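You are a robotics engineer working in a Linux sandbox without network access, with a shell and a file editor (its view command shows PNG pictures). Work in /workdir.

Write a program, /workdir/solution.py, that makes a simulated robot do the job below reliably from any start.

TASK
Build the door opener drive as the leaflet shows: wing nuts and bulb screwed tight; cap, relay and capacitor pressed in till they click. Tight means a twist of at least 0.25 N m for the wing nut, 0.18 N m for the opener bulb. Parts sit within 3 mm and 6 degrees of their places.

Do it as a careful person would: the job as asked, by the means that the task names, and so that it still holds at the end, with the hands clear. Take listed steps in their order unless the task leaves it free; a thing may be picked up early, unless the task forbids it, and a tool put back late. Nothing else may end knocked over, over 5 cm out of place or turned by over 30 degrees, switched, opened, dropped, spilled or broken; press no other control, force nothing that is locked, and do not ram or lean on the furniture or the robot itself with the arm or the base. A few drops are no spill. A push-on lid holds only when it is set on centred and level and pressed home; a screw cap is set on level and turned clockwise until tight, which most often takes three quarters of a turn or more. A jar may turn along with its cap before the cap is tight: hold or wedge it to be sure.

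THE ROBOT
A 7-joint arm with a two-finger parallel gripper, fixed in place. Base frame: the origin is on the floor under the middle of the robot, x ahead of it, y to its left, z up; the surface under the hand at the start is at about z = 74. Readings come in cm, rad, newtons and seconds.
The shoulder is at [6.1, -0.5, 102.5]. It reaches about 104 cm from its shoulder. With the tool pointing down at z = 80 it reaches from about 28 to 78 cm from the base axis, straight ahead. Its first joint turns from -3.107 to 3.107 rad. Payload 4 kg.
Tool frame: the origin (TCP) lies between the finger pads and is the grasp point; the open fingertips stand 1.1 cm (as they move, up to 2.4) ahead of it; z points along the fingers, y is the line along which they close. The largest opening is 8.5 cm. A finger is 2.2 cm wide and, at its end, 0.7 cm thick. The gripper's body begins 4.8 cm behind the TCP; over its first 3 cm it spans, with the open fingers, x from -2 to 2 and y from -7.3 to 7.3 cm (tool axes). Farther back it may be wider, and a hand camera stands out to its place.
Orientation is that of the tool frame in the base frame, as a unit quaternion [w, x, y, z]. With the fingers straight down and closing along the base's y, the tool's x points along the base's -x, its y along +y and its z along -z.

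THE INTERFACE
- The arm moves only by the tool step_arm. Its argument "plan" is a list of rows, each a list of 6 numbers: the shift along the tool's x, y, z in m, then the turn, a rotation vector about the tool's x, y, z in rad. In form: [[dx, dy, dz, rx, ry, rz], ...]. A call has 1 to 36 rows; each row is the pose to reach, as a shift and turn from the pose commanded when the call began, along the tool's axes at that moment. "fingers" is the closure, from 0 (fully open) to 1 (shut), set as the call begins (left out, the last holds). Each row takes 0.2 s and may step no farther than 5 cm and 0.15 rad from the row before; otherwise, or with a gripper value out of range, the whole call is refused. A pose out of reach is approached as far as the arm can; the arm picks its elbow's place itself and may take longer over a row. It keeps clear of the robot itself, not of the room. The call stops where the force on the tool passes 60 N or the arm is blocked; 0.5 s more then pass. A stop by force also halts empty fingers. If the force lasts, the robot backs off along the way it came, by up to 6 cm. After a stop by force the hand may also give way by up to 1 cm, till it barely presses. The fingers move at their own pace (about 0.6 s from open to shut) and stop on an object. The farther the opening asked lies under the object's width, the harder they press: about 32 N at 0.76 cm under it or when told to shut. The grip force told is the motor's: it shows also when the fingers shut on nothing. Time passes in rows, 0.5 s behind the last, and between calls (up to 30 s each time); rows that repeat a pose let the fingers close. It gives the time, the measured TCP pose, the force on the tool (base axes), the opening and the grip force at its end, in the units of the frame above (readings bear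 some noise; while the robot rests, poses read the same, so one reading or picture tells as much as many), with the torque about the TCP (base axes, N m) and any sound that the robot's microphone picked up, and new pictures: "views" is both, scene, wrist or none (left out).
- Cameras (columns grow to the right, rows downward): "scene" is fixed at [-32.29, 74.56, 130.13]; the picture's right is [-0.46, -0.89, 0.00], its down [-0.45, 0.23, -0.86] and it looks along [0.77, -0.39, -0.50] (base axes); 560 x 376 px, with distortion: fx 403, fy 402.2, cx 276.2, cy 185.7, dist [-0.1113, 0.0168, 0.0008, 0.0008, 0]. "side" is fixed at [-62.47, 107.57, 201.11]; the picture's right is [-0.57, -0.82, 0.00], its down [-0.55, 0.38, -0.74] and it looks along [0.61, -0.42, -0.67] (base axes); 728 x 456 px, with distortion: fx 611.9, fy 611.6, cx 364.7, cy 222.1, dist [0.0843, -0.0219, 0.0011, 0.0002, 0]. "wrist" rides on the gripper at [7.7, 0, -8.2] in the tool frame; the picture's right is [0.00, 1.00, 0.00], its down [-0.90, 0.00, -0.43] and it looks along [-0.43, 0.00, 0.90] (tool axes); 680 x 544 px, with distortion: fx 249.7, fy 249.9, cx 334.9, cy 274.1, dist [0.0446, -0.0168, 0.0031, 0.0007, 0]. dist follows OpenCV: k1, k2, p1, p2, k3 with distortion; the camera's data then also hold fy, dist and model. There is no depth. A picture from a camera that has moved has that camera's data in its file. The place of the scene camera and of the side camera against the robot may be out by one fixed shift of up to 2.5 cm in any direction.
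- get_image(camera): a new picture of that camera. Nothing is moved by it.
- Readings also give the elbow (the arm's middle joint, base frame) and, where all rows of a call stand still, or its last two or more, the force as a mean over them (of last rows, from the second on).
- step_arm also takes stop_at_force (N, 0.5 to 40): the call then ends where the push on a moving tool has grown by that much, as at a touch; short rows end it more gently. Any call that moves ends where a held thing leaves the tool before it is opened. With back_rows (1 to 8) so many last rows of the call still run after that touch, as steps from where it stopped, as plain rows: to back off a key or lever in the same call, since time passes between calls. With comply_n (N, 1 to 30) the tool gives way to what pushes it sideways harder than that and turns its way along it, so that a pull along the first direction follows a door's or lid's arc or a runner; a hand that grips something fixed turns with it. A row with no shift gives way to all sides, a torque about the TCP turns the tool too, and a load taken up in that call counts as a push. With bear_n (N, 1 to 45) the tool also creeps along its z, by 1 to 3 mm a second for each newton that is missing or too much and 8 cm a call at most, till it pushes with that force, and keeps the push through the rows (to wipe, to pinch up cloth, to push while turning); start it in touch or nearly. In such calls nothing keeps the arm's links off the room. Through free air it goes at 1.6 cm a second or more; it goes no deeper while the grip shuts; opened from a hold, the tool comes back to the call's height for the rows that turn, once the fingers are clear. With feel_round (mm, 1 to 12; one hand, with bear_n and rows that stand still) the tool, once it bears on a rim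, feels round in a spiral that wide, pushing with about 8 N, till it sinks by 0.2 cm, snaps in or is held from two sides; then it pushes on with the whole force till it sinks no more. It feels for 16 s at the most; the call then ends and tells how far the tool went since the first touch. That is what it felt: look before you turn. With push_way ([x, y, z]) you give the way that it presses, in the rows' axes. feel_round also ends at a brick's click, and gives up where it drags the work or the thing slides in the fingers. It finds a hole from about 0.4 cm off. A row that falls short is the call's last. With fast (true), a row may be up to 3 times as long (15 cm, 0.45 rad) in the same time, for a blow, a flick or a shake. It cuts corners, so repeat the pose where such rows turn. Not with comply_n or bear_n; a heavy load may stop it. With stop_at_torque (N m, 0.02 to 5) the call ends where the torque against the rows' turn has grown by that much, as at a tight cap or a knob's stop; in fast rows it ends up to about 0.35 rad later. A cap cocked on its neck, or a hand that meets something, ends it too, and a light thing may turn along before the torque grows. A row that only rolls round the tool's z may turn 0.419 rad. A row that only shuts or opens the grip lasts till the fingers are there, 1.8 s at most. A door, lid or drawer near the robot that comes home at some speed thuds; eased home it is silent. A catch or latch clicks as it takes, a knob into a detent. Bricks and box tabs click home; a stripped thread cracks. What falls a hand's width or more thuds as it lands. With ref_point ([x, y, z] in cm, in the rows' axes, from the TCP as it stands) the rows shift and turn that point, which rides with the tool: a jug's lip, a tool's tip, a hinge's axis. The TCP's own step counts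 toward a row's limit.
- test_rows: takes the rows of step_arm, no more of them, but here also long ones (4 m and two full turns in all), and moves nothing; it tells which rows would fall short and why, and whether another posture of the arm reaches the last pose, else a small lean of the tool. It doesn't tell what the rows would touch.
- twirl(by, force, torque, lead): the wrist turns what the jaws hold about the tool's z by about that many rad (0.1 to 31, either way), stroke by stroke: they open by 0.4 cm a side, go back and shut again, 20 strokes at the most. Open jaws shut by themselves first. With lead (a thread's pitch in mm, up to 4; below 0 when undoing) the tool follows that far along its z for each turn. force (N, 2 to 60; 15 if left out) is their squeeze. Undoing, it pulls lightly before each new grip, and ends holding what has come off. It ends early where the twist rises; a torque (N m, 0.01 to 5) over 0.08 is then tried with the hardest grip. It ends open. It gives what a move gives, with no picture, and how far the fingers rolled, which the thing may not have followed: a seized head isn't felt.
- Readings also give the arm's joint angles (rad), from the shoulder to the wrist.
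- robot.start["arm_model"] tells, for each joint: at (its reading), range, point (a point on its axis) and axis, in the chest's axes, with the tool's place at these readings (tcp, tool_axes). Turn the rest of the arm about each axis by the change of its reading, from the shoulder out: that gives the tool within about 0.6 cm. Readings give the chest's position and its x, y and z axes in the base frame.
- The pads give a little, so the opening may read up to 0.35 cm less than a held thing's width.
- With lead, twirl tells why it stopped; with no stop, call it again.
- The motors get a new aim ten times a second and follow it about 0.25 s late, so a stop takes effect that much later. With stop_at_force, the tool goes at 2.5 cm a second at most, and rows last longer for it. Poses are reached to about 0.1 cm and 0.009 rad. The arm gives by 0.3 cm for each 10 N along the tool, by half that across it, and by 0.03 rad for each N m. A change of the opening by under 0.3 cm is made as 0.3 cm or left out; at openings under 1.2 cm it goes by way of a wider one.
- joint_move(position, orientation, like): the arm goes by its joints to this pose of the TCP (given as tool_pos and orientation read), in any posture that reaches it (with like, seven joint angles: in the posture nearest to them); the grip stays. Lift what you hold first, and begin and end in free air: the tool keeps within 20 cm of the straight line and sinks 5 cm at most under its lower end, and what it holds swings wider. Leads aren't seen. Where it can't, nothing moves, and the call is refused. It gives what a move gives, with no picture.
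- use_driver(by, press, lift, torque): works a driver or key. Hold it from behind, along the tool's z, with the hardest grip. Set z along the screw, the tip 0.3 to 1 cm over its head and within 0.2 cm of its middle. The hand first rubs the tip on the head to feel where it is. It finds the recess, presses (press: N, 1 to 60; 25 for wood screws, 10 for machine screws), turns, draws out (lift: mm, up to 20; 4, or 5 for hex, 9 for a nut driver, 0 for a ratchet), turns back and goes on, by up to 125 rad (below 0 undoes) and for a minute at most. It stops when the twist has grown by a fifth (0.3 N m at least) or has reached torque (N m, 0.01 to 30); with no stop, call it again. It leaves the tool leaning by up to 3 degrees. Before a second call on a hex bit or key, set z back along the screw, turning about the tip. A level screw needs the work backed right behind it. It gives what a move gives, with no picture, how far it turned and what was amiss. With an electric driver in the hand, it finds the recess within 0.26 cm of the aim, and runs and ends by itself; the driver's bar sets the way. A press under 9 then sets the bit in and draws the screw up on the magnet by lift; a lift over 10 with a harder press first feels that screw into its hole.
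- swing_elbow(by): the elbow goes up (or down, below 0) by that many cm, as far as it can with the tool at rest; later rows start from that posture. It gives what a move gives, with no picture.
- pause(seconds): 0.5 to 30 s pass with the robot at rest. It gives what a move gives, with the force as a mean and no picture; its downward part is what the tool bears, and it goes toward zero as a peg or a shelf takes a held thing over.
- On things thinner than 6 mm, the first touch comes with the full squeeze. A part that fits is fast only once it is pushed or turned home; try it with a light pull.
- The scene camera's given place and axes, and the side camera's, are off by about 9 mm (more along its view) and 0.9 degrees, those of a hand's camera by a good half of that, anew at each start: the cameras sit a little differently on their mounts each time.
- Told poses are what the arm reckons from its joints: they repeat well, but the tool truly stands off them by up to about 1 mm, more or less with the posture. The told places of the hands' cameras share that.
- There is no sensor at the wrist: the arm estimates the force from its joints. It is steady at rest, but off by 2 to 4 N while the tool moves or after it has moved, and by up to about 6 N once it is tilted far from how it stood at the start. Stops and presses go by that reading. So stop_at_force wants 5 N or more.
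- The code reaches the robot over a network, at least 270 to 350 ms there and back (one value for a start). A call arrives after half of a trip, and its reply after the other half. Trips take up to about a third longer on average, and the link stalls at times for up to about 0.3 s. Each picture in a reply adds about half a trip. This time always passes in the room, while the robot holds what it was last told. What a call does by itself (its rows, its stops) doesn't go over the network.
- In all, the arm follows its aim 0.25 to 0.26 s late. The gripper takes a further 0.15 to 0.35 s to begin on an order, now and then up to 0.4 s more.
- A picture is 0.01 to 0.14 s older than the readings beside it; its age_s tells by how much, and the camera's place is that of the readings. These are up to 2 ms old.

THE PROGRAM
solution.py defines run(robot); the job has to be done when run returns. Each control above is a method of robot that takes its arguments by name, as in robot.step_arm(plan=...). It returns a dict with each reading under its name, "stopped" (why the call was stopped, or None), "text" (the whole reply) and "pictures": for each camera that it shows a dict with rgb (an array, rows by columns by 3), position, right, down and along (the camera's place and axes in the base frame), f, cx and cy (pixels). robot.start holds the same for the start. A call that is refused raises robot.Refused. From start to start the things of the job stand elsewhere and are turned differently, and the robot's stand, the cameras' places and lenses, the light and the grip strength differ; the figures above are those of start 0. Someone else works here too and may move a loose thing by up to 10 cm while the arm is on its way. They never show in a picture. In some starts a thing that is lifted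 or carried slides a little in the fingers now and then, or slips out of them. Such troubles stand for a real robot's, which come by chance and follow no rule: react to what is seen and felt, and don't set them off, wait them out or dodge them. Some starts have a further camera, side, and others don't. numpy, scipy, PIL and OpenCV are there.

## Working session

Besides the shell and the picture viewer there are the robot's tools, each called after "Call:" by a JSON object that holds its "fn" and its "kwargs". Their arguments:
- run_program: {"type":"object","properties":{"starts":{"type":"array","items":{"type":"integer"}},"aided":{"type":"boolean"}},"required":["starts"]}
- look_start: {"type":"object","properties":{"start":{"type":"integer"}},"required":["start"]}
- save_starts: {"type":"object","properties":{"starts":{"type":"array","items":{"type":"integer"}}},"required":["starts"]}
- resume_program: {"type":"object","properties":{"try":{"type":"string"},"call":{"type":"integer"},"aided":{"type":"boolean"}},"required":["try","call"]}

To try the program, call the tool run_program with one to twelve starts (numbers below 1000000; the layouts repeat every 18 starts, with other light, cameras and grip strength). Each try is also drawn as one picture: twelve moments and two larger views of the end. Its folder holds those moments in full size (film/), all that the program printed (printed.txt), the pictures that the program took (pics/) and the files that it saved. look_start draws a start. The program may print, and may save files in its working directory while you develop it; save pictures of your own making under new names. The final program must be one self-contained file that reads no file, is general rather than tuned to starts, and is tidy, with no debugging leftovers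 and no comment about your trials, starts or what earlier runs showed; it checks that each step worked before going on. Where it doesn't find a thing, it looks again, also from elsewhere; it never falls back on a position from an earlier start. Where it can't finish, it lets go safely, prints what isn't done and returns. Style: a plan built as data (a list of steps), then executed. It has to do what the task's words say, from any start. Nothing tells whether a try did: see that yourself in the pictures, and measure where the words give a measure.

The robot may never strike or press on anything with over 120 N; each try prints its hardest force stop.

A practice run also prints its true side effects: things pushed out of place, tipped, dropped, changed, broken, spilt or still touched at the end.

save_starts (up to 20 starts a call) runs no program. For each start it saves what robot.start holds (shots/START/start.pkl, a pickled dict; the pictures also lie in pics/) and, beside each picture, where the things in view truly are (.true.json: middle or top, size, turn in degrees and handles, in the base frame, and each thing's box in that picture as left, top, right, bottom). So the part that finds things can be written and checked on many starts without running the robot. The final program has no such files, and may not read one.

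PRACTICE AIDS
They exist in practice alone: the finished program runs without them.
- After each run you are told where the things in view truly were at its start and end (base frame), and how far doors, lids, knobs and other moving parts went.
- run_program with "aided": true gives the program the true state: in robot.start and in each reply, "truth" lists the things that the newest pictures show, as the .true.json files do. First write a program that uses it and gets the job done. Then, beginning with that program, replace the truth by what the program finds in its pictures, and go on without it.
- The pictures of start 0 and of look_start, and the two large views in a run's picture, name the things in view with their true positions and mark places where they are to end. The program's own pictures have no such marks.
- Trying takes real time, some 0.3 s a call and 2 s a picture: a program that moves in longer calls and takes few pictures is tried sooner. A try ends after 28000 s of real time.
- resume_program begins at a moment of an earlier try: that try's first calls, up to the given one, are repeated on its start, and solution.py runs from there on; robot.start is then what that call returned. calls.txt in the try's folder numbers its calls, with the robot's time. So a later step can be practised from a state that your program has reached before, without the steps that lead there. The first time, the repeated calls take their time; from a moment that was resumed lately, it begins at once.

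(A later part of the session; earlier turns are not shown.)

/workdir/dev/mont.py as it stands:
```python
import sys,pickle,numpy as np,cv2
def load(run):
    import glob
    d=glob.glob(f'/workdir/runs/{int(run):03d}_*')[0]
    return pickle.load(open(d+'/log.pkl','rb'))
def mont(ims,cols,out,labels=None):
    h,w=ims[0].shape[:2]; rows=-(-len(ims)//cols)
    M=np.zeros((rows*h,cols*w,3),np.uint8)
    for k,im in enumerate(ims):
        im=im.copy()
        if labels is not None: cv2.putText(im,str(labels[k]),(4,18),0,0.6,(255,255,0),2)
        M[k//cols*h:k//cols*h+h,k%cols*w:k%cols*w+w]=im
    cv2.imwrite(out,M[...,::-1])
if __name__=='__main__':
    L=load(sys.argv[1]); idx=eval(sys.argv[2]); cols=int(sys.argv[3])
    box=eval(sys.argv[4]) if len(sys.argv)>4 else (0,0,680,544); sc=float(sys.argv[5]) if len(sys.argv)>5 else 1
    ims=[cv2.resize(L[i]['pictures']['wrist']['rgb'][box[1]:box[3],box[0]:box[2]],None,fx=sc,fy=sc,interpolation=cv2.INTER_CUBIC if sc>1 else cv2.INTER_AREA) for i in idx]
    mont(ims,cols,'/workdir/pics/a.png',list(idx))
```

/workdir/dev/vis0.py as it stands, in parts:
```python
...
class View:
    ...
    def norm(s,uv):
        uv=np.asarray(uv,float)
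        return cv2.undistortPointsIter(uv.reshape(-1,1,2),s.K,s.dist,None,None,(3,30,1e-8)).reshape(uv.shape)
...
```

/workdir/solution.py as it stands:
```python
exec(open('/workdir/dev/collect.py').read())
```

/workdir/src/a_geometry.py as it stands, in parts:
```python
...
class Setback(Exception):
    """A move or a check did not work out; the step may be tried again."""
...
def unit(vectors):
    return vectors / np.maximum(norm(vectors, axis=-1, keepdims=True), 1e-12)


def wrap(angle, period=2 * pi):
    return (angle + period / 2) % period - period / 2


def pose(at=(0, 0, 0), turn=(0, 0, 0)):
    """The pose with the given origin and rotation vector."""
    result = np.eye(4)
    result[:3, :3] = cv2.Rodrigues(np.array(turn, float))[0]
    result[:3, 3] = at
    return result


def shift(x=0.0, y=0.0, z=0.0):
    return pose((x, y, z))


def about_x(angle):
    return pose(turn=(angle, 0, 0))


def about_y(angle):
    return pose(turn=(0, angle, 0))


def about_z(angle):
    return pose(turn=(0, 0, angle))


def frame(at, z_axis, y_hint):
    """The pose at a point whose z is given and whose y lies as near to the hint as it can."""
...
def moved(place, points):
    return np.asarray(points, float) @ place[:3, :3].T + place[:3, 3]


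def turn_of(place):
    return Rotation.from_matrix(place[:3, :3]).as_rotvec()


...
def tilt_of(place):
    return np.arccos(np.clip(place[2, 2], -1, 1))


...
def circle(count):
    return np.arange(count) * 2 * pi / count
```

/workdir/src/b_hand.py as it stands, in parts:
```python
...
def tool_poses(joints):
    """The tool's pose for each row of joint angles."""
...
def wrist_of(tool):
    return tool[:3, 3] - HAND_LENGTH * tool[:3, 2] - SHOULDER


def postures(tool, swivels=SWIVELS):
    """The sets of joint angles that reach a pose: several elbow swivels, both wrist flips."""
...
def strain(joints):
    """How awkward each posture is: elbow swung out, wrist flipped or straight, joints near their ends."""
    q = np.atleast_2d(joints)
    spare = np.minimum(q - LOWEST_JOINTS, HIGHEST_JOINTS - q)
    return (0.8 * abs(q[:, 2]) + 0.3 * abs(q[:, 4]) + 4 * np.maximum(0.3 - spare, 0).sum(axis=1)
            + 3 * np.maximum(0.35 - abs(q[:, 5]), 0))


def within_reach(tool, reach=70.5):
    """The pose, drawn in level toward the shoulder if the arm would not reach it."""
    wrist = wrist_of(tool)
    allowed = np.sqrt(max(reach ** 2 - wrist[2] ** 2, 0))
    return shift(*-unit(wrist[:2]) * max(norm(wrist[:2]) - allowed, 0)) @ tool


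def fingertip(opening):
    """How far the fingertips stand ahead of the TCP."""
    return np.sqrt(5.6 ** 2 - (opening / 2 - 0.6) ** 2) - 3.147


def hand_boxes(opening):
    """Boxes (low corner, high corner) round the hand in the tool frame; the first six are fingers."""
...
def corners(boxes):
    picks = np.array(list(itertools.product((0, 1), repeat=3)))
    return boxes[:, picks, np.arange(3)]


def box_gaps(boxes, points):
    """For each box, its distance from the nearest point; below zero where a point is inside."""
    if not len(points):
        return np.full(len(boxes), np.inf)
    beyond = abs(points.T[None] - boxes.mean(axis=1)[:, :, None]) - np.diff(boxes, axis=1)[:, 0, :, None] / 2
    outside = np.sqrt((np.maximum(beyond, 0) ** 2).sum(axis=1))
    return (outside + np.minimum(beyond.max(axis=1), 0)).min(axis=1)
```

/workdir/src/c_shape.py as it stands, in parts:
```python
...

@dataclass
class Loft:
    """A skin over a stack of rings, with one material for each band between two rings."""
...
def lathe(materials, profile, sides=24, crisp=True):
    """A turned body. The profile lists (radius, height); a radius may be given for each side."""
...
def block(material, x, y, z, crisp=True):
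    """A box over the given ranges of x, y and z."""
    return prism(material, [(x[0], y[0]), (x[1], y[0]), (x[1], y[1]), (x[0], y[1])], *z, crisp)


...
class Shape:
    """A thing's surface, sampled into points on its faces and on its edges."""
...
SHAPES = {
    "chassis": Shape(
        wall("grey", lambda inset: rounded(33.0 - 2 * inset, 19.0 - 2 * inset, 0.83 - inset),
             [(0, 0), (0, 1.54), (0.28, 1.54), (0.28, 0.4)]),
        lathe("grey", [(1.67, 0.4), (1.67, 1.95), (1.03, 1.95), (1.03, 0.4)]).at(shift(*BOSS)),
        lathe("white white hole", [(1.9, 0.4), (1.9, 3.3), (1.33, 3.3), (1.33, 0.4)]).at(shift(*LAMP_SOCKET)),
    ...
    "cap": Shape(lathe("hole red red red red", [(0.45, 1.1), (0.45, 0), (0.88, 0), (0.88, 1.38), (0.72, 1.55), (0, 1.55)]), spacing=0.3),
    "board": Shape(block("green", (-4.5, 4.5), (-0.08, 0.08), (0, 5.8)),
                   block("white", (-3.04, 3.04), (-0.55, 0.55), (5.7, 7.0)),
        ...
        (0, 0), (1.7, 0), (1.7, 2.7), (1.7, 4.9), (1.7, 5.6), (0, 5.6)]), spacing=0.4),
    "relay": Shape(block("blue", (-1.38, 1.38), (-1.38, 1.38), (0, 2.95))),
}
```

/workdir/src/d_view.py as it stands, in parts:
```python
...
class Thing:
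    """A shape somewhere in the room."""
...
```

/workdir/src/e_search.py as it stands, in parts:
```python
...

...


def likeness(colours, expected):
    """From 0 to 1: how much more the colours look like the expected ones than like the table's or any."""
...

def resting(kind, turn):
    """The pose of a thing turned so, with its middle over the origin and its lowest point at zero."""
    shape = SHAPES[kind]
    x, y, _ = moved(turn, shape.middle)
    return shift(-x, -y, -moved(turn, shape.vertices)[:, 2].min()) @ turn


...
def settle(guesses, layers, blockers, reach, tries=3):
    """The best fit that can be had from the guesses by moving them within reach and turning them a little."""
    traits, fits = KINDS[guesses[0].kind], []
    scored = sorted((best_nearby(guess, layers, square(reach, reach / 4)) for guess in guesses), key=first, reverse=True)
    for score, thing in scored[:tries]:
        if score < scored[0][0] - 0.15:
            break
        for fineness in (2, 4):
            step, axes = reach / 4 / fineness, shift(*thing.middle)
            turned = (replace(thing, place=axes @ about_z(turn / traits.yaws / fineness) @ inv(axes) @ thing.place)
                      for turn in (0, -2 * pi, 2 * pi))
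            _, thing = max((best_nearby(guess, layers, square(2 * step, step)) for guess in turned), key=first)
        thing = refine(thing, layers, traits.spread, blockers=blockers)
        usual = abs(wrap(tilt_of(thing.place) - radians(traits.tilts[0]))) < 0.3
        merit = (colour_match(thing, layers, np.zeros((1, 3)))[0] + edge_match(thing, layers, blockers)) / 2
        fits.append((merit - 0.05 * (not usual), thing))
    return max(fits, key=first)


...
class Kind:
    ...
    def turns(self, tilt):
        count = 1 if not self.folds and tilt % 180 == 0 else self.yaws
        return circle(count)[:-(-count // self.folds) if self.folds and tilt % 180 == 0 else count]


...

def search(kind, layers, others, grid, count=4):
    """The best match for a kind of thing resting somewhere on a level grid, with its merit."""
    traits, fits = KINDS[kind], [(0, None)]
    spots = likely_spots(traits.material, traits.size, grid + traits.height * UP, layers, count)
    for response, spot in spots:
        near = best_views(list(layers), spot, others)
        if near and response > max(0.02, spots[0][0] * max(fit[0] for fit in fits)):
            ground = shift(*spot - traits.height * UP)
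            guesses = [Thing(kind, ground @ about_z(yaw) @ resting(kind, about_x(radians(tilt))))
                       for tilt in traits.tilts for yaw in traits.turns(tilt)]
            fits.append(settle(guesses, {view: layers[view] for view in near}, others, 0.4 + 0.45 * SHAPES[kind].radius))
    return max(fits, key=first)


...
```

View /workdir/pics/a.png

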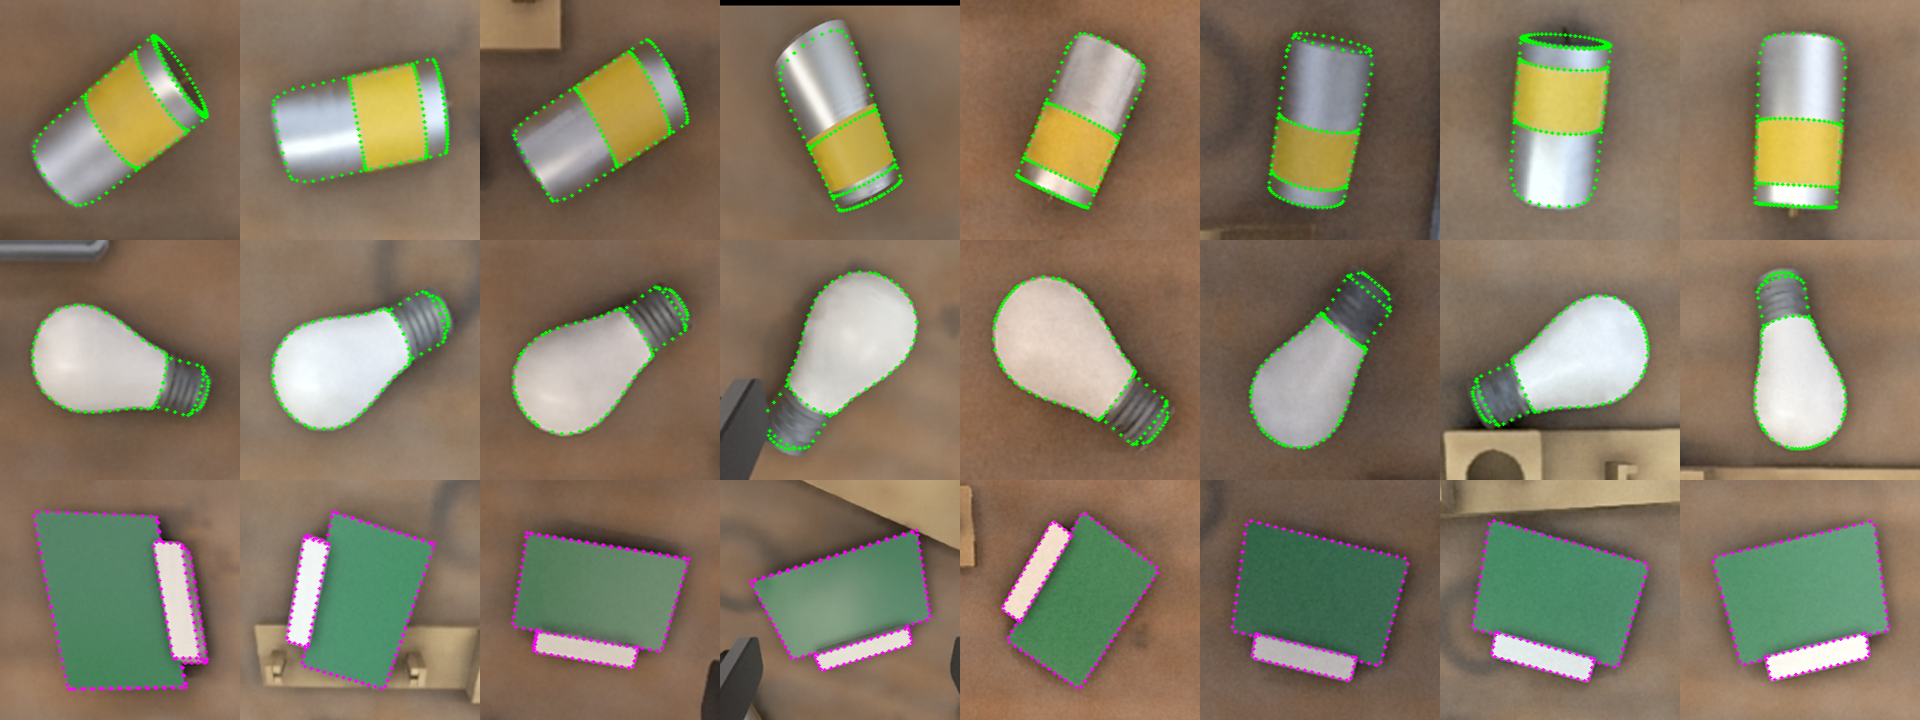

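```bash
cd /workdir; ls runs runs/023*; sed -n 1,200p dev/lib0.py | cut -c1-220 | tail -95; cat runs/023*/printed.txt | cut -c1-200 | tail -30
```

```text
runs:
002_start8
003_start8
004_start5
005_start5
006_start5
007_start5
008_start5
009_start5
010_start5
011_start5
012_start5
013_start5
014_start5
015_start5
016_start5
017_start5
018_start5
019_start5
020_start5
021_start5
022_start5
023_start5
025_start1
026_start0
026_start1
026_start2
026_start3
026_start4
026_start5
026_start6
026_start7
026_start8
027_start10
027_start11
027_start12
027_start13
027_start14
027_start15
027_start16
027_start17
027_start9

runs/023_start5:
calls.txt
film
film.png
log.pkl
pics
printed.txt
solution.py
        s.polar([p[0],p[1],z],R)
    def pick(s,xy,ztip,phi,w,gap=1.6,name=None):
        R=hand(phi); p=np.array([xy[0],xy[1],74+ztip+tip(w)])
        s.over(p,R); s.go(p+[0,0,4],fingers=1-min(8.5,w+gap)/8.5); s.snap('before',name)
        s.go(p,step=1.0,stop_at_force=10); s.grip(0); s.snap('gripped',name)
        s.go(p+[0,0,3],step=1.5); s.snap('lifted',name)
    def lower(s,z,step=0.15,f=8):
        s.go([s.p[0],s.p[1],z],step=step,stop_at_force=f); s.brief('lowered'); s.extra()
        return s.last['stopped']
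    def call(s,name,**kw):
        s.last=getattr(s.r,name)(**kw); s.sync(); s.brief(name); s.extra()
    def feel(s,n=10,w=4):
        s.call('step_arm',plan=[[0]*6]*4,bear_n=n,feel_round=w)
    def put(a,name,ztip,w,zseat,phi=None,zentry=None,xy=(-1.55,-1.9),zrel=None,clear=97,release=True):
        phi=a.yaw+np.pi/2 if phi is None else phi
        h=ztip+tip(w)
        p=a.ch(*xy,zentry+h+0.4)
        a.over(p,hand(phi),z=clear); a.go(p+[0,0,1]); a.go(p,step=0.5); a.snap('above',name)
        goal=74+(zseat-0.4 if zrel is None else zrel)+h
        a.lower(goal); print('   bottom at',round(a.last['tool_pos'][2]-74-h,2))
        if a.last['tool_pos'][2]-74-h>(zseat if zrel is None else zrel)+0.35:
            a.snap('stuck',name); a.feel(); print('   bottom at',round(a.last['tool_pos'][2]-74-h,2))
            if a.last['tool_pos'][2]>goal: a.lower(goal); print('   bottom at',round(a.last['tool_pos'][2]-74-h,2))
        a.snap('seated',name)
        if release: a.grip(w+1.0); a.go(a.p+[0,0,4],step=1); a.snap('released',name)

class Kin:
    def __init__(s,start):
        m=start['arm_model']; s.q0=np.array(m['at']); A=np.array(start['chest axes']).T; c=np.array(start['chest position'])
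        s.pt=np.array(m['point'])@A.T+c; ax=np.array(m['axis'])@A.T; s.ax=ax/np.linalg.norm(ax,axis=1)[:,None]
        s.p=A@np.array(m['tcp'])+c; s.R=A@np.array(m['tool_axes']).T; s.lim=np.array(m['range'])
    def fk(s,q):
        R=np.eye(3); t=np.zeros(3); ax=[]; pt=[]
        for a,p,M in zip(s.ax,s.pt,Rot.from_rotvec(s.ax*(q-s.q0)[:,None]).as_matrix()):
            ax.append(R@a); pt.append(R@p+t); t=t+R@(p-M@p); R=R@M
        return R@s.p+t,R@s.R,np.array(ax),np.array(pt)
    def guess(s,p,R):
        w=np.array(p)-30.95*R[:,2]-SH; d=np.linalg.norm(w); a=np.arctan2(w[1],w[0]); L1,L2=42.08,31.43
        c=(d*d-L1*L1-L2*L2)/(2*L1*L2)
        if abs(c)>1: return None
        q4=np.arccos(c); q2=np.arccos(w[2]/d)-np.arctan2(L2*np.sin(q4),L1+L2*c)
        F=(Rz(a)@Ry(q2+q4)).T@R
        q6=np.arccos(np.clip(F[2,2],-1,1)); t=np.arctan2(F[1,2],F[0,2])
        G=(Rz(t)@Ry(q6)).T@F
        return np.array([a,q2,0,q4,-t,q6,wrap(np.pi-np.arctan2(G[1,0],G[0,0]))])
def jmove(a,p,R):
    q=a.kin.guess(p,R); a.last=a.r.joint_move(position=[float(x) for x in p],orientation=R_quat(R),like=[float(x) for x in q])
    a.p,a.R=np.array(p,float),R
    if a.last['stopped']: a.extra(); a.sync()
def over(s,p,R,z=97):
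    if s.p[2]<z-0.5: s.up(z)
    jmove(s,[p[0],p[1],z],R)
Exp.over=over
def roll(a,ang,dz=0,per=0.3,**kw):
    n=int(np.ceil(abs(ang)/per))
    return a.send([(a.p+[0,0,dz*k/n],a.R@Rz(ang*k/n)) for k in range(1,n+1)],**kw)
Exp.roll=roll
def grip(s,w,n=1): s.send([(s.p,s.R)]*n,fingers=float(np.clip(1-w/8.5,0,1)))
Exp.grip=grip
def pull_in(p,R,d=71.0):
    p=np.array(p,float); w=p-30.95*R[:,2]-SH; h=np.sqrt(d*d-w[2]**2); r=np.hypot(*w[:2])
    if r>h: p[:2]-=w[:2]/r*(r-h)
    return p
def up(s,z): s.go(pull_in([s.p[0],s.p[1],z],s.R))
def over(s,p,R,z=93):
    if s.p[2]<z-0.5: s.up(z)
    jmove(s,pull_in([p[0],p[1],z],R),R)
Exp.up=up; Exp.over=over
def guess(s,p,R):
    w=np.array(p)-30.95*R[:,2]-SH; d=np.linalg.norm(w); a=np.arctan2(w[1],w[0]); L1,L2=42.08,31.43
    c=(d*d-L1*L1-L2*L2)/(2*L1*L2)
    if abs(c)>1: return None
    q4=np.arccos(c); q2=np.arccos(w[2]/d)-np.arctan2(L2*np.sin(q4),L1+L2*c)
    F=(Rz(a)@Ry(q2+q4)).T@R
    q6=np.arccos(np.clip(F[2,2],-1,1)); t=np.arctan2(F[1,2],F[0,2])
    if abs(t)>2.0: t=wrap(t+np.pi); q6=-q6
    G=(Rz(t)@Ry(q6)).T@F
    return np.array([a,q2,0,q4,-t,q6,wrap(np.pi-np.arctan2(G[1,0],G[0,0]))])
Kin.guess=guess
def grasp(s,p,R,w,name,gap=1.6,z=93):
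    p=np.array(p,float); pre=p-R[:,2]*4
    s.over(pre,R,z); s.go(pre,fingers=1-min(8.5,w+gap)/8.5); s.snap('before',name)
    s.go(p,step=1.0,stop_at_force=10); s.grip(0); s.snap('gripped',name)
    s.go(pull_in(p+[0,0,3],R,72.5),step=1.5); s.snap('lifted',name)
Exp.grasp=grasp
def press(a,name,f=30,deep=1.5,way=None):
    a.go(a.p+[0,0,-deep],step=0.1,stop_at_force=f); a.brief('pressed'); a.extra(); a.snap('pressed',name)
Exp.press=press
_jm=jmove
def jmove(a,p,R,depth=0):
    q=a.kin.guess(p,R); q0=np.array(a.last['joint angles'])
    P=np.array([a.kin.fk(q0+(q-q0)*k/20)[0] for k in range(21)]); sink=min(P[0,2],P[-1,2])-P[:,2].min()
    if sink>2 and depth<2:
        pm,Rm=a.kin.fk((q0+q)/2)[:2]; pm[2]=max(P[0,2],P[-1,2]); jmove(a,pull_in(pm,Rm),Rm,depth+1); jmove(a,p,R,depth+1)
    else: _jm(a,p,R)
turn t 1103.9 p [59.35, 28.75, 82.74] err [-0.05 -0.08 -0.07] F [0.1, -3.6, -0.5] T [-0.01, 0.37, -0.12] w 4.45 39.9 q [0.843, 1.002, 0.789, 1.173, -0.684, 1.232, -1.471] 
     >> []
[7] turn t 1104.8 p [59.36, 28.75, 82.74] err [-0.04 -0.08 -0.07] F [-1.0, -3.0, -0.7] T [-0.16, 0.28, -0.1] w 4.45 38.8 q [0.843, 1.002, 0.789, 1.173, -0.684, 1.234, -1.473] 
     {'name': 'opener bulb', 'centre': [59.6, 28.7, 79.8], 'size': [4.6, 4.6, 8.4], 'yaw': -122.0, 'tilt': 0, 'foot_top_z': [75.6, 83.9]}
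turn t 1114.9 p [59.44, 28.75, 82.57] err [ 0.04 -0.08 -0.12] F [1.3, -2.8, 0.0] T [0.08, 0.37, 0.04] w 4.45 39.4 q [0.867, 1.021, 0.857, 1.185, -0.754, 1.248, -1.433] 
     >> []
[8] turn t 1115.8 p [59.45, 28.75, 82.57] err [ 0.05 -0.08 -0.12] F [0.9, -3.1, 0.0] T [0.01, 0.33, 0.05] w 4.45 39.2 q [0.869, 1.023, 0.859, 1.183, -0.752, 1.248, -1.433] 
     {'name': 'opener bulb', 'centre': [59.6, 28.7, 79.6], 'size': [4.6, 4.6, 8.4], 'yaw': 58.0, 'tilt': 0, 'foot_top_z': [75.4, 83.8]}
STOP stopped in row 11: the torque grew by the amount asked; the commanded pose is now the measured one []
turn t 1126.1 p [59.35, 28.77, 82.51] err [0. 0. 0.] F [-0.1, -1.4, 0.1] T [-0.06, 0.1, -0.14] w 4.45 39.9 q [0.878, 1.038, 0.895, 1.175, -0.787, 1.278, -1.375] stopped in row 11: the torque grew by t
     >> ['stopped in row 11: the torque grew by the amount asked; the commanded pose is now the measured one']
[9] turn t 1127.0 p [59.35, 28.77, 82.51] err [0. 0. 0.] F [0.1, -0.8, 0.1] T [-0.08, 0.11, -0.14] w 4.45 39.8 q [0.876, 1.038, 0.894, 1.175, -0.787, 1.276, -1.374] 
     {'name': 'opener bulb', 'centre': [59.6, 28.7, 79.4], 'size': [4.6, 4.6, 8.4], 'yaw': -120.0, 'tilt': 0, 'foot_top_z': [75.2, 83.6]}
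[10] more t 1129.7 p [59.36, 28.78, 82.51] err [0.01 0.01 0.  ] F [-1.4, -1.7, -0.8] T [-0.02, -0.06, 1.23] w 4.45 38.7 q [0.88, 1.042, 0.902, 1.175, -0.792, 1.281, -1.429] 
     {'name': 'opener bulb', 'centre': [59.6, 28.7, 79.4], 'size': [4.6, 4.6, 8.4], 'yaw': -123.0, 'tilt': 0, 'foot_top_z': [75.2, 83.6]}
     >> ['mean force: [-1.42, -1.74, -0.74]']
[11] more t 1133.2 p [59.36, 28.85, 82.52] err [0.01 0.08 0.01] F [-0.2, 1.7, -1.0] T [0.01, 0.11, 1.5] w 4.48 39.8 q [0.881, 1.047, 0.915, 1.171, -0.805, 1.29, -1.515] 
     {'name': 'opener bulb', 'centre': [59.6, 28.7, 79.4], 'size': [4.6, 4.6, 8.4], 'yaw': -123.0, 'tilt': 0, 'foot_top_z': [75.2, 83.6]}
     >> ['mean force: [-0.15, 1.63, -1.0]']
[12] more t 1135.9 p [59.4, 28.76, 82.51] err [ 0.05 -0.01  0.  ] F [-1.5, -1.0, -0.5] T [0.33, -0.02, 1.71] w 4.48 40.1 q [0.888, 1.052, 0.932, 1.173, -0.817, 1.295, -1.611] 
     {'name': 'opener bulb', 'centre': [59.6, 28.7, 79.4], 'size': [4.6, 4.6, 8.4], 'yaw': -123.0, 'tilt': 0, 'foot_top_z': [75.2, 83.6]}
     >> ['mean force: [-1.51, -1.05, -0.51]']
[13] more t 1138.7 p [59.39, 28.68, 82.5] err [ 0.04 -0.09 -0.01] F [-0.3, -2.1, -0.6] T [0.15, 0.07, 1.68] w 4.56 40.3 q [0.892, 1.056, 0.946, 1.176, -0.831, 1.3, -1.707] 
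     {'name': 'opener bulb', 'centre': [59.6, 28.7, 79.4], 'size': [4.6, 4.6, 8.4], 'yaw': -123.0, 'tilt': 0, 'foot_top_z': [75.2, 83.6]}
     >> ['mean force: [-0.26, -1.87, -0.46]']
[14] more t 1142.2 p [59.38, 28.7, 82.5] err [ 0.03 -0.07 -0.01] F [-0.5, -3.4, -1.4] T [0.08, 0.13, 1.33] w 4.56 40.1 q [0.899, 1.063, 0.963, 1.176, -0.845, 1.307, -1.81] 
     {'name': 'opener bulb', 'centre': [59.6, 28.7, 79.4], 'size': [4.6, 4.6, 8.4], 'yaw': -123.0, 'tilt': 0, 'foot_top_z': [75.2, 83.6]}
     >> ['mean force: [-0.17, -2.0, -1.38]']
[15] done t 1146.4 p [59.36, 28.73, 94.99] err [ 0.01 -0.04 -0.01] F [0.2, -1.4, -1.6] T [0.13, 0.17, -0.14] w 6.24 0.1 q [0.88, 0.937, 1.038, 0.991, -0.771, 1.567, -1.939] 
     {'name': 'opener bulb', 'centre': [59.6, 28.7, 79.4], 'size': [4.6, 4.6, 8.4], 'yaw': -123.0, 'tilt': 0, 'foot_top_z': [75.2, 83.6]}
```

```bash
cd /workdir; python3 - <<'E'
import sys; sys.path.insert(0,'dev')
from mont import load
L=load(23); r=L[13]; print(list(r)); print(r['text'][:900]); print(repr(r['stopped']))
for run in (8,10):
    for r in load(run):
        if 'heard' in r['text']: print({k:v for k,v in r.items() if k not in('pictures','truth','text')}); break
E
grep -h -o "stopped[^,}]*" runs/0*/printed.txt | cut -c1-110 | sort | uniq -c | sort -rn | head; head -c 900 runs/023*/calls.txt
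```

```text
['stopped', 'text', 'clock', 'tool_pos', 'orientation', 'contact_force', 'mean force', 'torque', 'width', 'finger_force', 'joint angles', 'elbow', "joints allow a turn about the tool's z of", 'chest position', 'chest axes', 'truth', 'pictures']
clock: 1138.7
tool_pos: [59.39, 28.68, 82.5]
orientation: [-0.005, -0.656, 0.755, 0.005]
contact_force: [-0.3, -2.1, -0.6]
mean force: [-0.26, -1.87, -0.46]
torque: [0.15, 0.07, 1.68]
width: 4.56
finger_force: 40.3
joint angles: [0.892, 1.056, 0.946, 1.176, -0.831, 1.3, -1.707]
elbow: [29.81, 28.19, 122.7]
joints allow a turn about the tool's z of: [1.396, -5.76]
chest position: [-0.01, 0.0, 102.49]
chest axes: [[1.0, 0.0, 0.0], [0.0, 1.0, 0.0], [0.0, 0.0, 1.0]]
None
      7 stopped in row 7: the force on the tool changed by as much as was asked; the commanded pose now lies on the ro
      6 stopped in row 5: the force on the tool changed by as much as was asked; the commanded pose now lies on the ro
      6 stopped in row 4: it sank and bears again
      5 stopped in row 25: the force on the tool changed by as much as was asked; the commanded pose now lies on the r
      5 stopped in row 14: the force on the tool changed by as much as was asked; the commanded pose now lies on the r
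      4 stopped in row 28: the force on the tool changed by as much as was asked; the commanded pose now lies on the r
      4 stopped in row 15: the force on the tool changed by as much as was asked; the commanded pose now lies on the r
      4 stopped in row 13: the force on the tool changed by as much as was asked; the commanded pose now lies on the r
      3 stopped in row 8: the force on the tool changed by as much as was asked; the commanded pose now lies on the ro
      3 stopped in row 6: the force on the tool changed by as much as was asked; the commanded pose now lies on the ro
1 1.5 s step_arm
2 3.4 s step_arm
3 5.3 s step_arm
4 7.2 s step_arm
5 9.1 s step_arm
6 11.1 s step_arm
7 13.4 s step_arm
8 17.3 s step_arm
9 18.9 s step_arm
10 19.9 s step_arm
11 22.4 s step_arm
12 24.5 s step_arm
13 25.5 s step_arm
14 26.8 s step_arm
15 27.8 s step_arm
16 29.9 s step_arm
17 31.8 s step_arm
18 33.6 s step_arm
19 34.8 s step_arm
20 35.8 s step_arm
21 39.1 s step_arm
22 40.1 s step_arm
23 48.4 s step_arm
24 49.3 s step_arm
25 51.2 s step_arm
26 52.2 s step_arm
27 58.7 s step_arm
28 60.2 s step_arm
29 61.2 s step_arm
30 62.9 s step_arm
31 65.2 s step_arm
32 66.9 s step_arm
33 67.9 s step_arm
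34 70.4 s step_arm
35 72.4 s step_arm
36 73.3 s step_arm
37 74.7 s step_arm
38 75.6 s step_arm
39 77.2 s step_arm
40 78.2 s step_arm
41 80.7 s step_arm
42 82.0 s step_arm
43 83.2 s step_arm
44 84.2 s step_arm
45 89.1 s step_arm
46 90.1 s step_arm
47 92.4 s step_arm
48 94.0 s step_arm
49
```

```bash
cd /workdir; cat runs/023*/solution.py; echo -----; cat runs/008*/solution.py; grep -h "turn t\|more t\|STOP\|heard\|since" runs/008*/printed.txt | cut -c1-150 | head -40; grep -h "heard\|since" runs/0*/printed.txt | cut -c1-260 | sort | uniq | head -14
```

```text
exec(open('/workdir/dev/lib0.py').read())
def run(robot):
    a=Exp(robot); D=np.radians; a.kin=Kin(pickle.load(open('/workdir/shots/5/start.pkl','rb')))
    ez=np.array([0,0,1.])
    a.grip(6.2); a.snap('released','bulb'); a.go(a.p-a.R[:,2]*5); a.snap('back','bulb'); a.up(93)
    t=a.truth('bulb'); p=a.ch(11.67,4.40,0)-[0.05,-0.03,0]; p[2]=t['centre'][2]+1.9+tip(4.6)-1.3
    R=hand(D(100)); jmove(a,[p[0],p[1],95],hand(D(-20))); jmove(a,[p[0],p[1],93],R); a.go(p+4*ez); a.snap('over','bulb'); a.go(p,step=1,stop_at_force=10); a.grip(0); a.snap('gripped','bulb')
    for k in range(12):
        a.roll(np.pi,per=0.3,dz=-0.12,stop_at_torque=0.35); a.brief('turn'); a.extra(); st=a.last['stopped']; a.snap('turn','bulb')
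        if st: break
        a.grip(6.0); a.roll(-np.pi,per=0.4); a.grip(0)
    for k in range(5):
        a.roll(D(6),per=0.03); a.snap('more','bulb'); a.extra()
    a.grip(6.2); a.up(95); a.snap('done','bulb',views='both')
    a.dump()
-----
exec(open('/workdir/dev/lib0.py').read())
def run(robot):
    a=Exp(robot); D=np.radians
    def roll(ang,dz=0,per=0.3,**kw):
        n=int(np.ceil(abs(ang)/per))
        return a.send([(a.p+[0,0,dz*k/n],a.R@Rz(ang*k/n)) for k in range(1,n+1)],**kw)
    a.lower(a.p[2]-0.5,step=0.08,f=6); a.snap('seat','nut')
    roll(D(90),per=0.14,dz=-0.03,stop_at_torque=0.35); a.brief('turn'); a.extra(); a.snap('turned','nut')
    for k in range(12):
        a.grip(4.8); roll(-np.pi,per=0.4); a.grip(0)
        roll(np.pi,per=0.14,dz=-0.06,stop_at_torque=0.35); a.brief('turn'); a.extra(); st=a.last['stopped']; a.snap('turned','nut')
        if st: break
    for k in range(6):
        roll(D(3),per=0.02); a.send([(a.p,a.R)]*3); a.brief('more'); a.extra(); a.snap('more','nut')
        if abs(a.last['torque'][2])>0.6: break
    a.grip(4.8); a.snap('open','nut')
    a.dump()
STOP stopped in row 7: the force on the tool changed by as much as was asked; the commanded pose now lies on the row's line, as far along as the tool 
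turn t 326.8 p [49.73, 29.55, 85.72] err [ 0.02 -0.18 -0.03] F [-2.3, -2.9, -0.1] T [0.16, 0.07, 0.05] w 1.79 39.7 q [0.632, 0.698, 0.068, 1.482, -0.0
turn t 341.4 p [49.63, 29.69, 85.62] err [-0.08 -0.04 -0.07] F [-2.7, -2.1, 0.0] T [0.18, 0.18, 0.06] w 1.79 39.9 q [0.281, 0.778, -0.553, 1.466, 0.44
turn t 355.9 p [49.64, 29.69, 85.56] err [-0.07 -0.04 -0.07] F [-3.2, -1.9, -1.4] T [0.3, 0.23, 0.05] w 1.79 40.3 q [0.147, 0.873, -0.838, 1.461, 0.67
turn t 370.4 p [49.67, 29.65, 85.55] err [-0.04 -0.08 -0.02] F [-2.4, -0.8, -0.3] T [0.11, 0.0, -0.1] w 1.79 39.8 q [0.138, 0.883, -0.864, 1.459, 0.70
turn t 385.1 p [49.63, 29.69, 85.47] err [-0.08 -0.04 -0.04] F [-1.2, -0.1, 0.6] T [0.03, 0.42, -0.02] w 1.79 40.6 q [0.117, 0.906, -0.916, 1.461, 0.7
turn t 399.6 p [49.65, 29.67, 85.45] err [-0.06 -0.06  0.  ] F [-1.3, -0.5, -0.9] T [0.15, 0.19, 0.05] w 1.79 40.3 q [0.101, 0.923, -0.956, 1.463, 0.7
turn t 415.0 p [49.68, 29.68, 85.36] err [-0.03 -0.05 -0.03] F [-3.6, -2.9, 0.4] T [0.26, -0.05, -0.05] w 1.79 39.5 q [0.091, 0.939, -0.983, 1.459, 0.
turn t 432.4 p [49.68, 29.67, 85.31] err [-0.03 -0.06 -0.02] F [-2.9, -2.3, -0.5] T [0.2, 0.07, 0.09] w 1.79 40.2 q [0.077, 0.962, -1.031, 1.461, 0.85
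STOP stopped in row 17: the torque grew by the amount asked; the commanded pose is now the measured one []
turn t 446.0 p [49.82, 29.66, 85.25] err [0. 0. 0.] F [0.1, -1.1, -1.1] T [0.09, 0.0, -0.02] w 1.68 39.7 q [0.019, 1.07, -1.227, 1.457, 1.012, 1.326, 
more t 449.8 p [49.8, 29.66, 85.25] err [-0.02  0.    0.  ] F [-0.4, -1.6, 0.3] T [0.09, -0.01, 0.29] w 1.68 39.7 q [0.023, 1.063, -1.216, 1.457, 1.00
[10] more t 450.8 p [49.8, 29.66, 85.25] err [-0.02  0.    0.  ] F [-0.4, -1.2, 0.5] T [-0.16, 0.0, 0.23] w 1.68 40.2 q [0.023, 1.063, -1.216, 1.457, 
more t 453.7 p [49.8, 29.66, 85.25] err [-0.02  0.    0.  ] F [-0.1, -0.2, 0.2] T [-0.34, 0.08, 0.27] w 1.68 39.8 q [0.024, 1.056, -1.204, 1.459, 0.99
[11] more t 454.7 p [49.8, 29.66, 85.25] err [-0.02  0.    0.  ] F [-0.5, -0.7, -0.4] T [0.07, -0.1, 0.28] w 1.68 40.1 q [0.024, 1.056, -1.204, 1.459,
more t 457.6 p [49.8, 29.65, 85.25] err [-0.02 -0.01  0.  ] F [-0.7, -0.8, 1.1] T [-0.09, 0.03, 0.23] w 1.68 40.1 q [0.028, 1.051, -1.194, 1.459, 0.98
[12] more t 458.5 p [49.8, 29.65, 85.25] err [-0.02 -0.01  0.  ] F [-0.7, -0.9, 1.1] T [-0.03, 0.01, 0.24] w 1.68 40.1 q [0.028, 1.049, -1.194, 1.459,
more t 461.4 p [49.78, 29.65, 85.25] err [-0.04 -0.01  0.  ] F [0.6, -0.1, -1.0] T [-0.04, 0.05, 0.15] w 1.71 39.9 q [0.031, 1.042, -1.182, 1.461, 0.9
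[13] more t 462.4 p [49.78, 29.65, 85.25] err [-0.04 -0.01  0.  ] F [-0.1, 0.0, -1.0] T [0.23, -0.2, 0.23] w 1.71 39.3 q [0.031, 1.042, -1.182, 1.461,
more t 465.3 p [49.76, 29.66, 85.25] err [-0.06  0.    0.  ] F [0.8, 0.3, -0.3] T [-0.05, 0.14, 0.09] w 1.71 40.3 q [0.031, 1.045, -1.185, 1.461, 0.98
[14] more t 466.2 p [49.76, 29.66, 85.25] err [-0.06  0.    0.  ] F [-0.4, -1.9, 1.3] T [0.27, 0.04, 0.13] w 1.71 39.5 q [0.031, 1.045, -1.185, 1.461,
more t 469.1 p [49.77, 29.66, 85.25] err [-0.05  0.    0.  ] F [-3.4, -3.6, 0.0] T [0.45, -0.09, 0.27] w 1.71 40.1 q [0.035, 1.04, -1.173, 1.454, 0.96
[15] more t 470.1 p [49.77, 29.66, 85.25] err [-0.05  0.    0.  ] F [-3.1, -2.9, 0.3] T [-0.03, 0.18, 0.06] w 1.71 39.8 q [0.035, 1.04, -1.173, 1.454,
     >> ['heard: snap', "stopped in row 15: the force on the tool changed by as much as was asked; the commanded pose now lies on the row's line, as far along as the tool got"]
     >> ['heard: snap']
     >> ['mean force: [-0.62, -0.7, 5.99]', 'the tool went since the first touch: [0.08, -0.09, -1.17]', 'stopped in row 4: it sank and bears again, or is held from two sides; the commanded pose is now the measured one']
     >> ['mean force: [-0.96, 0.38, 6.59]', 'the tool went since the first touch: [-0.03, -0.02, 0.0]', 'stopped in row 4: it sank and bears again, or is held from two sides; the commanded pose is now the measured one']
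     >> ['mean force: [-1.28, -1.84, 4.22]', 'the tool went since the first touch: [-0.21, 0.16, -1.5]', 'stopped in row 4: it sank and bears again, or is held from two sides; the commanded pose is now the measured one']
     >> ['mean force: [0.18, -0.68, 6.99]', 'the tool went since the first touch: [0.15, -0.08, -0.03]']
```

```bash
cd /workdir; python3 - <<'E'
s=open('src/c_shape.py').read()
old=s[s.index('    "board": Shape('):s.index('    "relay": Shape(')]
new='''    "board": Shape(block("green", (-4.49, 4.49), (-0.08, 0.08), (0, 5.78)),
                   block("white", (-2.99, 2.99), (-0.53, 0.53), (5.6, 6.97)),
                   block("black", (-3.6, -1.4), (-1.35, -0.08), (1.2, 3.3)),
                   block("black", (-0.4, 2.1), (-0.3, -0.08), (3.5, 4.6), crisp=False),
                   block("red", (1.4, 3.3), (-0.98, -0.08), (0.9, 2.2)), spacing=0.45),
    "bulb": Shape(lathe("grey " * 4 + "white " * 8, [
        (0, 0), (0.75, 0), (1.18, 0.45), (1.18, 2.33), (1.31, 2.33), (1.52, 3.33), (2.1, 4.93), (2.27, 5.63), (2.3, 6.33),
        (2.11, 7.03), (1.66, 7.73), (0.9, 8.19), (0, 8.37)]), spacing=0.45),
    "capacitor": Shape(lathe("steel steel steel yellow steel black", [
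        (0, 0.06), (1.53, 0.06), (1.71, 0.6), (1.71, 3.0), (1.71, 5.38), (1.71, 6.17), (0, 6.17)]), spacing=0.4),
'''
s=s.replace(old,new)
open('src/c_shape.py','w').write(s)

s=open('src/e_search.py').read()
s=s.replace('''def resting(kind, turn):
    """The pose of a thing turned so, with its middle over the origin and its lowest point at zero."""
    shape = SHAPES[kind]
''','''def resting(kind, up):
    """The pose of a thing that has this direction up, its middle over the origin and its lowest point at zero."""
    shape, turn = SHAPES[kind], inv(frame((0, 0, 0), up, np.cross(up, (1, 0, 0))))
''')
old=s[s.index('@dataclass\nclass Kind:'):s.index('def search(')]
s=s.replace(old,'')
s=s.replace('''FLAT = (1, 1, 0.02, 0.002, 0.002, 0.2)  # how a thing that stands on the table may be off
LOOSE = (1, 1, 0.5, 0.15, 0.15, 0.2)  # how a thing that may lean on something may be off


''','')
s=s.replace('''        usual = abs(wrap(tilt_of(thing.place) - radians(traits.tilts[0]))) < 0.3
''','''        usual = thing.place[2, :3] @ traits.rests[0] > 0.95
''')
s=s.replace('''            guesses = [Thing(kind, ground @ about_z(yaw) @ resting(kind, about_x(radians(tilt))))
                       for tilt in traits.tilts for yaw in traits.turns(tilt)]
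''','''            guesses = [Thing(kind, ground @ about_z(yaw) @ resting(kind, up))
                       for up in traits.rests for yaw in traits.facings(up)]
''')
open('src/e_search.py','w').write(s)
E
cat > src/cc_kinds.py <<'E'


# ------------------------------------------------------------------------------- the kinds of things

# How far a first guess may be off, as shifts along and turns about x, y and z.
FLAT = (1, 1, 0.02, 0.002, 0.002, 0.2)  # for a thing that stands on the table
LEVEL = (1, 1, 0.5, 0.01, 0.01, 0.2)  # for one that stands on something else
LOOSE = (1, 1, 0.5, 0.15, 0.15, 0.2)  # for one that may lean on something


def tipped(*degrees):
    """For each tilt about a thing's x, the direction in the thing that then points up."""
    return tuple((0.0, sin(radians(tilt)), cos(radians(tilt))) for tilt in degrees)


@dataclass
class Grip:
    """A place on a thing's z axis where the pads may hold it."""
    width: float
    height: float
    depth: float  # how far the fingertips should pass that place
    lowest: float = -np.inf  # the height in the thing that the pads must stay above
    sides: int = 24  # the number of directions in which the jaws may close there
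    facing: float = 0.0  # the turn of the first of them from the thing's y


@dataclass
class Kind:
    """How a kind of thing is found and held."""
    material: str  # the colour that gives it away
    size: float  # of a blob of that colour
    height: float  # of that blob
    rests: tuple  # the directions in it that may point up, the usual one first
    grips: tuple = ()  # the first is the one to fit it with
    folds: int = 0  # how many ways it fits in a turn about its z; 0 if it is round
    yaws: int = 24  # how many ways of facing are tried in a full turn
    spread: tuple = FLAT

    def facings(self, up):
        """The turns about the vertical that look different."""
        if abs(up[2]) < 0.999:
            return circle(self.yaws)
        return circle(self.yaws)[:self.yaws // self.folds if self.folds else 1]


KINDS = {
    "jig": Kind("wood", 7, 0.8, tipped(0), folds=1, yaws=48),
    "stand": Kind("wood", 5, 4.5, tipped(0), folds=4),
    "shaft": Kind("steel", 3, 1.0, tipped(90), (Grip(1.29, 9.6, 1.1, sides=6, facing=pi / 2),), 6, 48),
    "bridge": Kind("steel", 5, 1.3, tipped(0), (Grip(3.56, 0.4, 0.75, sides=2),), 2, 48, LEVEL),
    "board": Kind("green", 7, 1.5, ((-0.088, 0.992, -0.092), *tipped(-80, 65, 0)),
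                  (Grip(6.05, 6.55, 0.4, 6.1, 2, pi / 2),), 1, 24, LOOSE),
    "gear": Kind("white", 6, 2.0, tipped(0, 90, 180), (Grip(2.58, 2.75, 0.55, 2.2), Grip(6.3, 1.0, 0.7)), 6, 36),
    "bulb": Kind("white", 4.5, 2.6, tipped(80), (Grip(4.5, 6.1, 1.1),)),
    "capacitor": Kind("yellow", 3, 2.6, tipped(90, 0, 180), (Grip(3.4, 4.5, 1.1),)),
    "relay": Kind("blue", 3, 2.4, tipped(0), (Grip(2.78, 2.1, 0.8, sides=4),), 4),
    "cap": Kind("red", 2, 1.3, tipped(0, 90, 180), (Grip(1.76, 1.0, 0.55),)),
    "bearing": Kind("bronze", 2.7, 1.8, tipped(0, 72, 180), (Grip(2.72, 1.75, 0.36, 1.38), Grip(2.72, 1.6, 0.7))),
    "sprocket": Kind("black", 3.5, 0.8, tipped(0, 128, 180), (Grip(2.4, 1.2, 0.5, 0.68), Grip(4.0, 0.25, 0.5)), 6, 36),
    "spacer": Kind("black", 2.2, 1.0, tipped(0, 90), (Grip(2.2, 0.75, 0.53),)),
    "nut": Kind("steel", 2.2, 1.0, tipped(0, 108), (Grip(0.39, 1.5, 0.48, 1.0, 2), Grip(1.78, 0.5, 0.3, sides=2)), 2),
}
E
cat > src/g_room.py <<'E'


# ----------------------------------------------------------------------------------- keeping clear

FINGER_MARGIN, BODY_MARGIN, TRAVEL_MARGIN = 0.12, 0.5, 1.3


class Obstacles:
    """The table, the robot's own stand and some things, to keep the hand clear of."""

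    def __init__(self, table, things):
        self.onto_table = inv(table.place)
        clouds = [moved(table.place, [(x, 0, 0) for x in np.arange(-70, 70, 0.7)])]
        for thing in things:
            cloud = moved(thing.place, thing.shape.cloud)
            clouds.append(cloud - 0.8 * thing.place[:3, 1] + 0.5 * UP if thing.kind == "leaflet" else cloud)
        self.points = np.vstack(clouds).astype(np.float32)

    def gaps(self, place, boxes):
        """For boxes given in a frame, the distance of each from the nearest obstacle, up to 4 cm."""
        points = moved(inv(place), self.points)
        near = ((points > boxes.min(axis=(0, 1)) - 4) & (points < boxes.max(axis=(0, 1)) + 4)).all(axis=1)
        tips = moved(place, corners(boxes))
        _, inward, height = np.moveaxis(moved(self.onto_table, tips), -1, 0)
        stand = norm(tips[..., :2], axis=-1) - np.where((height < 8) | (tips[..., 0] < 0), 23, 12)
        return np.minimum(np.minimum(box_gaps(boxes, points[near]), 4),
                          np.minimum(np.maximum(height, -inward), stand).min(axis=1))

    def slack(self, tool, opening, load=None):
        """How much more room the hand, and a load given in the tool's frame, have than they need."""
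        gaps = self.gaps(tool, hand_boxes(opening))
        slack = min(gaps[:2].min() - FINGER_MARGIN, gaps[2:].min() - BODY_MARGIN)
        if load:
            box = np.array([[load.shape.vertices.min(axis=0), load.shape.vertices.max(axis=0)]])
            slack = min(slack, self.gaps(tool @ load.place, box)[0])
        return slack

    def clear(self, tools, opening, load=None, margin=0.0):
        return all(self.slack(tool, opening, load) > margin for tool in tools)


def between(start, goal, count):
    """Evenly spaced poses on the straight way to the goal, which is the last of them."""
    change = inv(start) @ goal
    return [start @ pose(change[:3, 3] * k / count, turn_of(change) * k / count) for k in range(1, count + 1)]


def nearest_posture(tool, joints):
    options = postures(tool, [*SWIVELS, joints[2]])
    return min(options, key=lambda option: abs(option - joints).sum(), default=None)


def route(obstacles, start, joints, goal, like, opening, load):
    """A clear way between two poses: how far to rise first, and the posture to swing to before coming down."""
    rises = (0, 3, 6, 10, 15, 22)
    for first_rise, last_rise in sorted(itertools.product(rises, rises), key=lambda pair: pair[0] + 1.1 * pair[1]):
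        top, over = (within_reach(shift(z=rise) @ end) if rise else end for rise, end in ((first_rise, start), (last_rise, goal)))
        leave, arrive = nearest_posture(top, joints) if first_rise else joints, nearest_posture(over, like)
        if leave is None or arrive is None:
            continue
        count = int((abs(arrive - leave) @ (8, 8, 4, 6, 3, 4, 2)) * 3) + 3
        shares = np.linspace(0, 1, count)[np.argsort(np.arange(count) * 0.618 % 1), None]
        if (obstacles.clear(tool_poses(leave + (arrive - leave) * shares), opening, load, TRAVEL_MARGIN)
                and obstacles.clear(between(over, goal, last_rise // 2), opening, load)
                and obstacles.clear(between(start, top, first_rise // 2)[1:], opening, load, -0.3)):
            return top if first_rise else None, arrive
    raise Setback("there is no clear way")
E
cat > src/h_grasp.py <<'E'


# --------------------------------------------------------------------------------- choosing a grasp

PAD = 1.1  # half a finger's width
HOVER = 6.5


@dataclass
class Stance:
    """The hand at a thing: the poses of both, the posture and opening to come with, and what it all costs."""
    cost: float
    place: np.ndarray
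    tool: np.ndarray
    joints: np.ndarray
    opening: float


@dataclass
class Transfer:
    grip: Grip
    grasp: np.ndarray  # the tool's pose in the thing's frame
    pick: Stance
    put: Stance
    cost: float


def grasps(kind, grip):
    """The tool's poses in the thing's frame, for each way to close and to lean several depths; and their costs."""
    folds = KINDS[kind].folds or grip.sides
    depths = grip.depth * np.array([1, 0.75, 0.5, 0.25, 0]) if grip.depth < 0.6 else np.linspace(grip.depth, 0.15, 5)
    poses, costs = [], []
    for turn, pitch in itertools.product(circle(grip.sides)[:grip.sides // folds], wrap(circle(48))):
        axes = shift(z=grip.height) @ about_z(turn + grip.facing) @ about_y(pi + pitch)
        for depth, side in itertools.product((*depths, grip.depth + 0.3), (0, -0.35, 0.35, -0.7, 0.7)):
            pad = moved(axes, [(side + x, 0, depth - back) for x in (-PAD, PAD) for back in (0, 2)])
            fits = pad[:, 2].min() > grip.lowest - 0.01
            poses.append(axes @ shift(side, 0, depth - fingertip(grip.width)))
            costs.append(1.5 * abs(depth / grip.depth - 1) + 0.9 * abs(side) if fits else np.inf)
    return np.array(poses).reshape(-1, 30, 4, 4), np.array(costs).reshape(-1, 30)


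def hover_over(tool):
    """Where the hand waits and looks before it goes to a pose."""
    return within_reach(shift(*HOVER * unit(UP - tool[:3, 2])) @ tool, 71.5)


class Site:
    """A pose at which a thing is to be picked up or put down, and the ways in which the hand can be there."""

    def __init__(self, kind, place, obstacles, most_lean=60, rise=None):
        self.places = np.array([place @ about_z(spin) for spin in circle(KINDS[kind].folds or 24)])
        self.obstacles, self.most_lean, self.rise = obstacles, radians(most_lean), rise

    def rough_costs(self, grip, poses):
        """What each grasp costs at least for each way of turning the thing; infinite where it is plainly no good."""
        tools = self.places[:, None, None] @ poses
        lean = np.arccos(np.clip(-tools[..., 2, 2], -1, 1))
        tips = tools[..., 2, 3] + tools[..., 2, 2] * fingertip(grip.width) - PAD * abs(tools[..., 2, 0])
        reach = norm(tools[..., :3, 3] - HAND_LENGTH * tools[..., :3, 2] - SHOULDER, axis=-1)
        ground = -self.obstacles.onto_table[2] @ (*self.places[0, :2, 3], 0, 1)
        fine = (lean < self.most_lean + 0.01) & (tips > ground + 0.17) & (reach < 71.5) & (reach > 27)
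        fine &= abs(tools[..., 2, 1]) < 0.35
        return np.where(fine, 2.5 * lean + 5 * abs(tools[..., 2, 1]) + 0.3 * np.maximum(reach - 68, 0), np.inf)

    def stance(self, grip, grasp, rough, budget):
        """The best way for the hand to be here with this grasp, if there is one within the budget."""
        options, best = [], None
        for place, cost in zip(self.places, rough):
            if cost < budget:
                joints = postures(place @ grasp)
                if len(joints):
                    options.append((cost + strain(joints).min(), place, joints[strain(joints).argmin()]))
        for cost, place, joints in sorted(options, key=first):
            if cost >= budget:
                break
            tool = place @ grasp
            for spare in (2.0, 1.2, 0.7):
                opening = min(max(grip.width, 1.2) + spare, FULL_OPENING)
                slack = self.obstacles.slack(tool, opening)
                total = cost + 0.5 * (2.0 - spare) + 0.1 * max(0.5 - slack, 0)
                if slack > 0 and total < budget and self.approachable(tool, joints, opening):
                    best, budget = Stance(total, place, tool, joints, opening), total
                    break
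        return best

    def approachable(self, tool, joints, opening):
        above = hover_over(tool) if self.rise is None else shift(z=self.rise) @ tool
        posture = nearest_posture(above, joints)
        return (posture is not None and abs(posture - joints).max() < 1.2 and norm(wrist_of(above)) < 72
                and self.obstacles.clear(between(tool, above, 4), opening))


def transfer(kind, grips, source, target, budget=np.inf):
    """The best way to carry a thing from one site to another in a single grasp, or None."""
    best = None
    for grip in grips:
        poses, costs = grasps(kind, grip)
        picks, puts = source.rough_costs(grip, poses), target.rough_costs(grip, poses)
        bounds = costs + picks.min(axis=0) + puts.min(axis=0)
        shortlist = [(bounds[way, fit], way, fit) for way in range(len(bounds)) for fit in np.argsort(bounds[way])[:3]]
        for bound, way, fit in sorted(shortlist):
            if bound >= budget:
                break
            grasp, cost = poses[way, fit], costs[way, fit]
            pick = source.stance(grip, grasp, picks[:, way, fit], budget - cost - puts[:, way, fit].min())
            put = pick and target.stance(grip, grasp, puts[:, way, fit], budget - cost - pick.cost)
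            if put:
                budget = cost + pick.cost + put.cost
                best = Transfer(grip, grasp, pick, put, budget)
    return best
E
```

```text
(no output)
```

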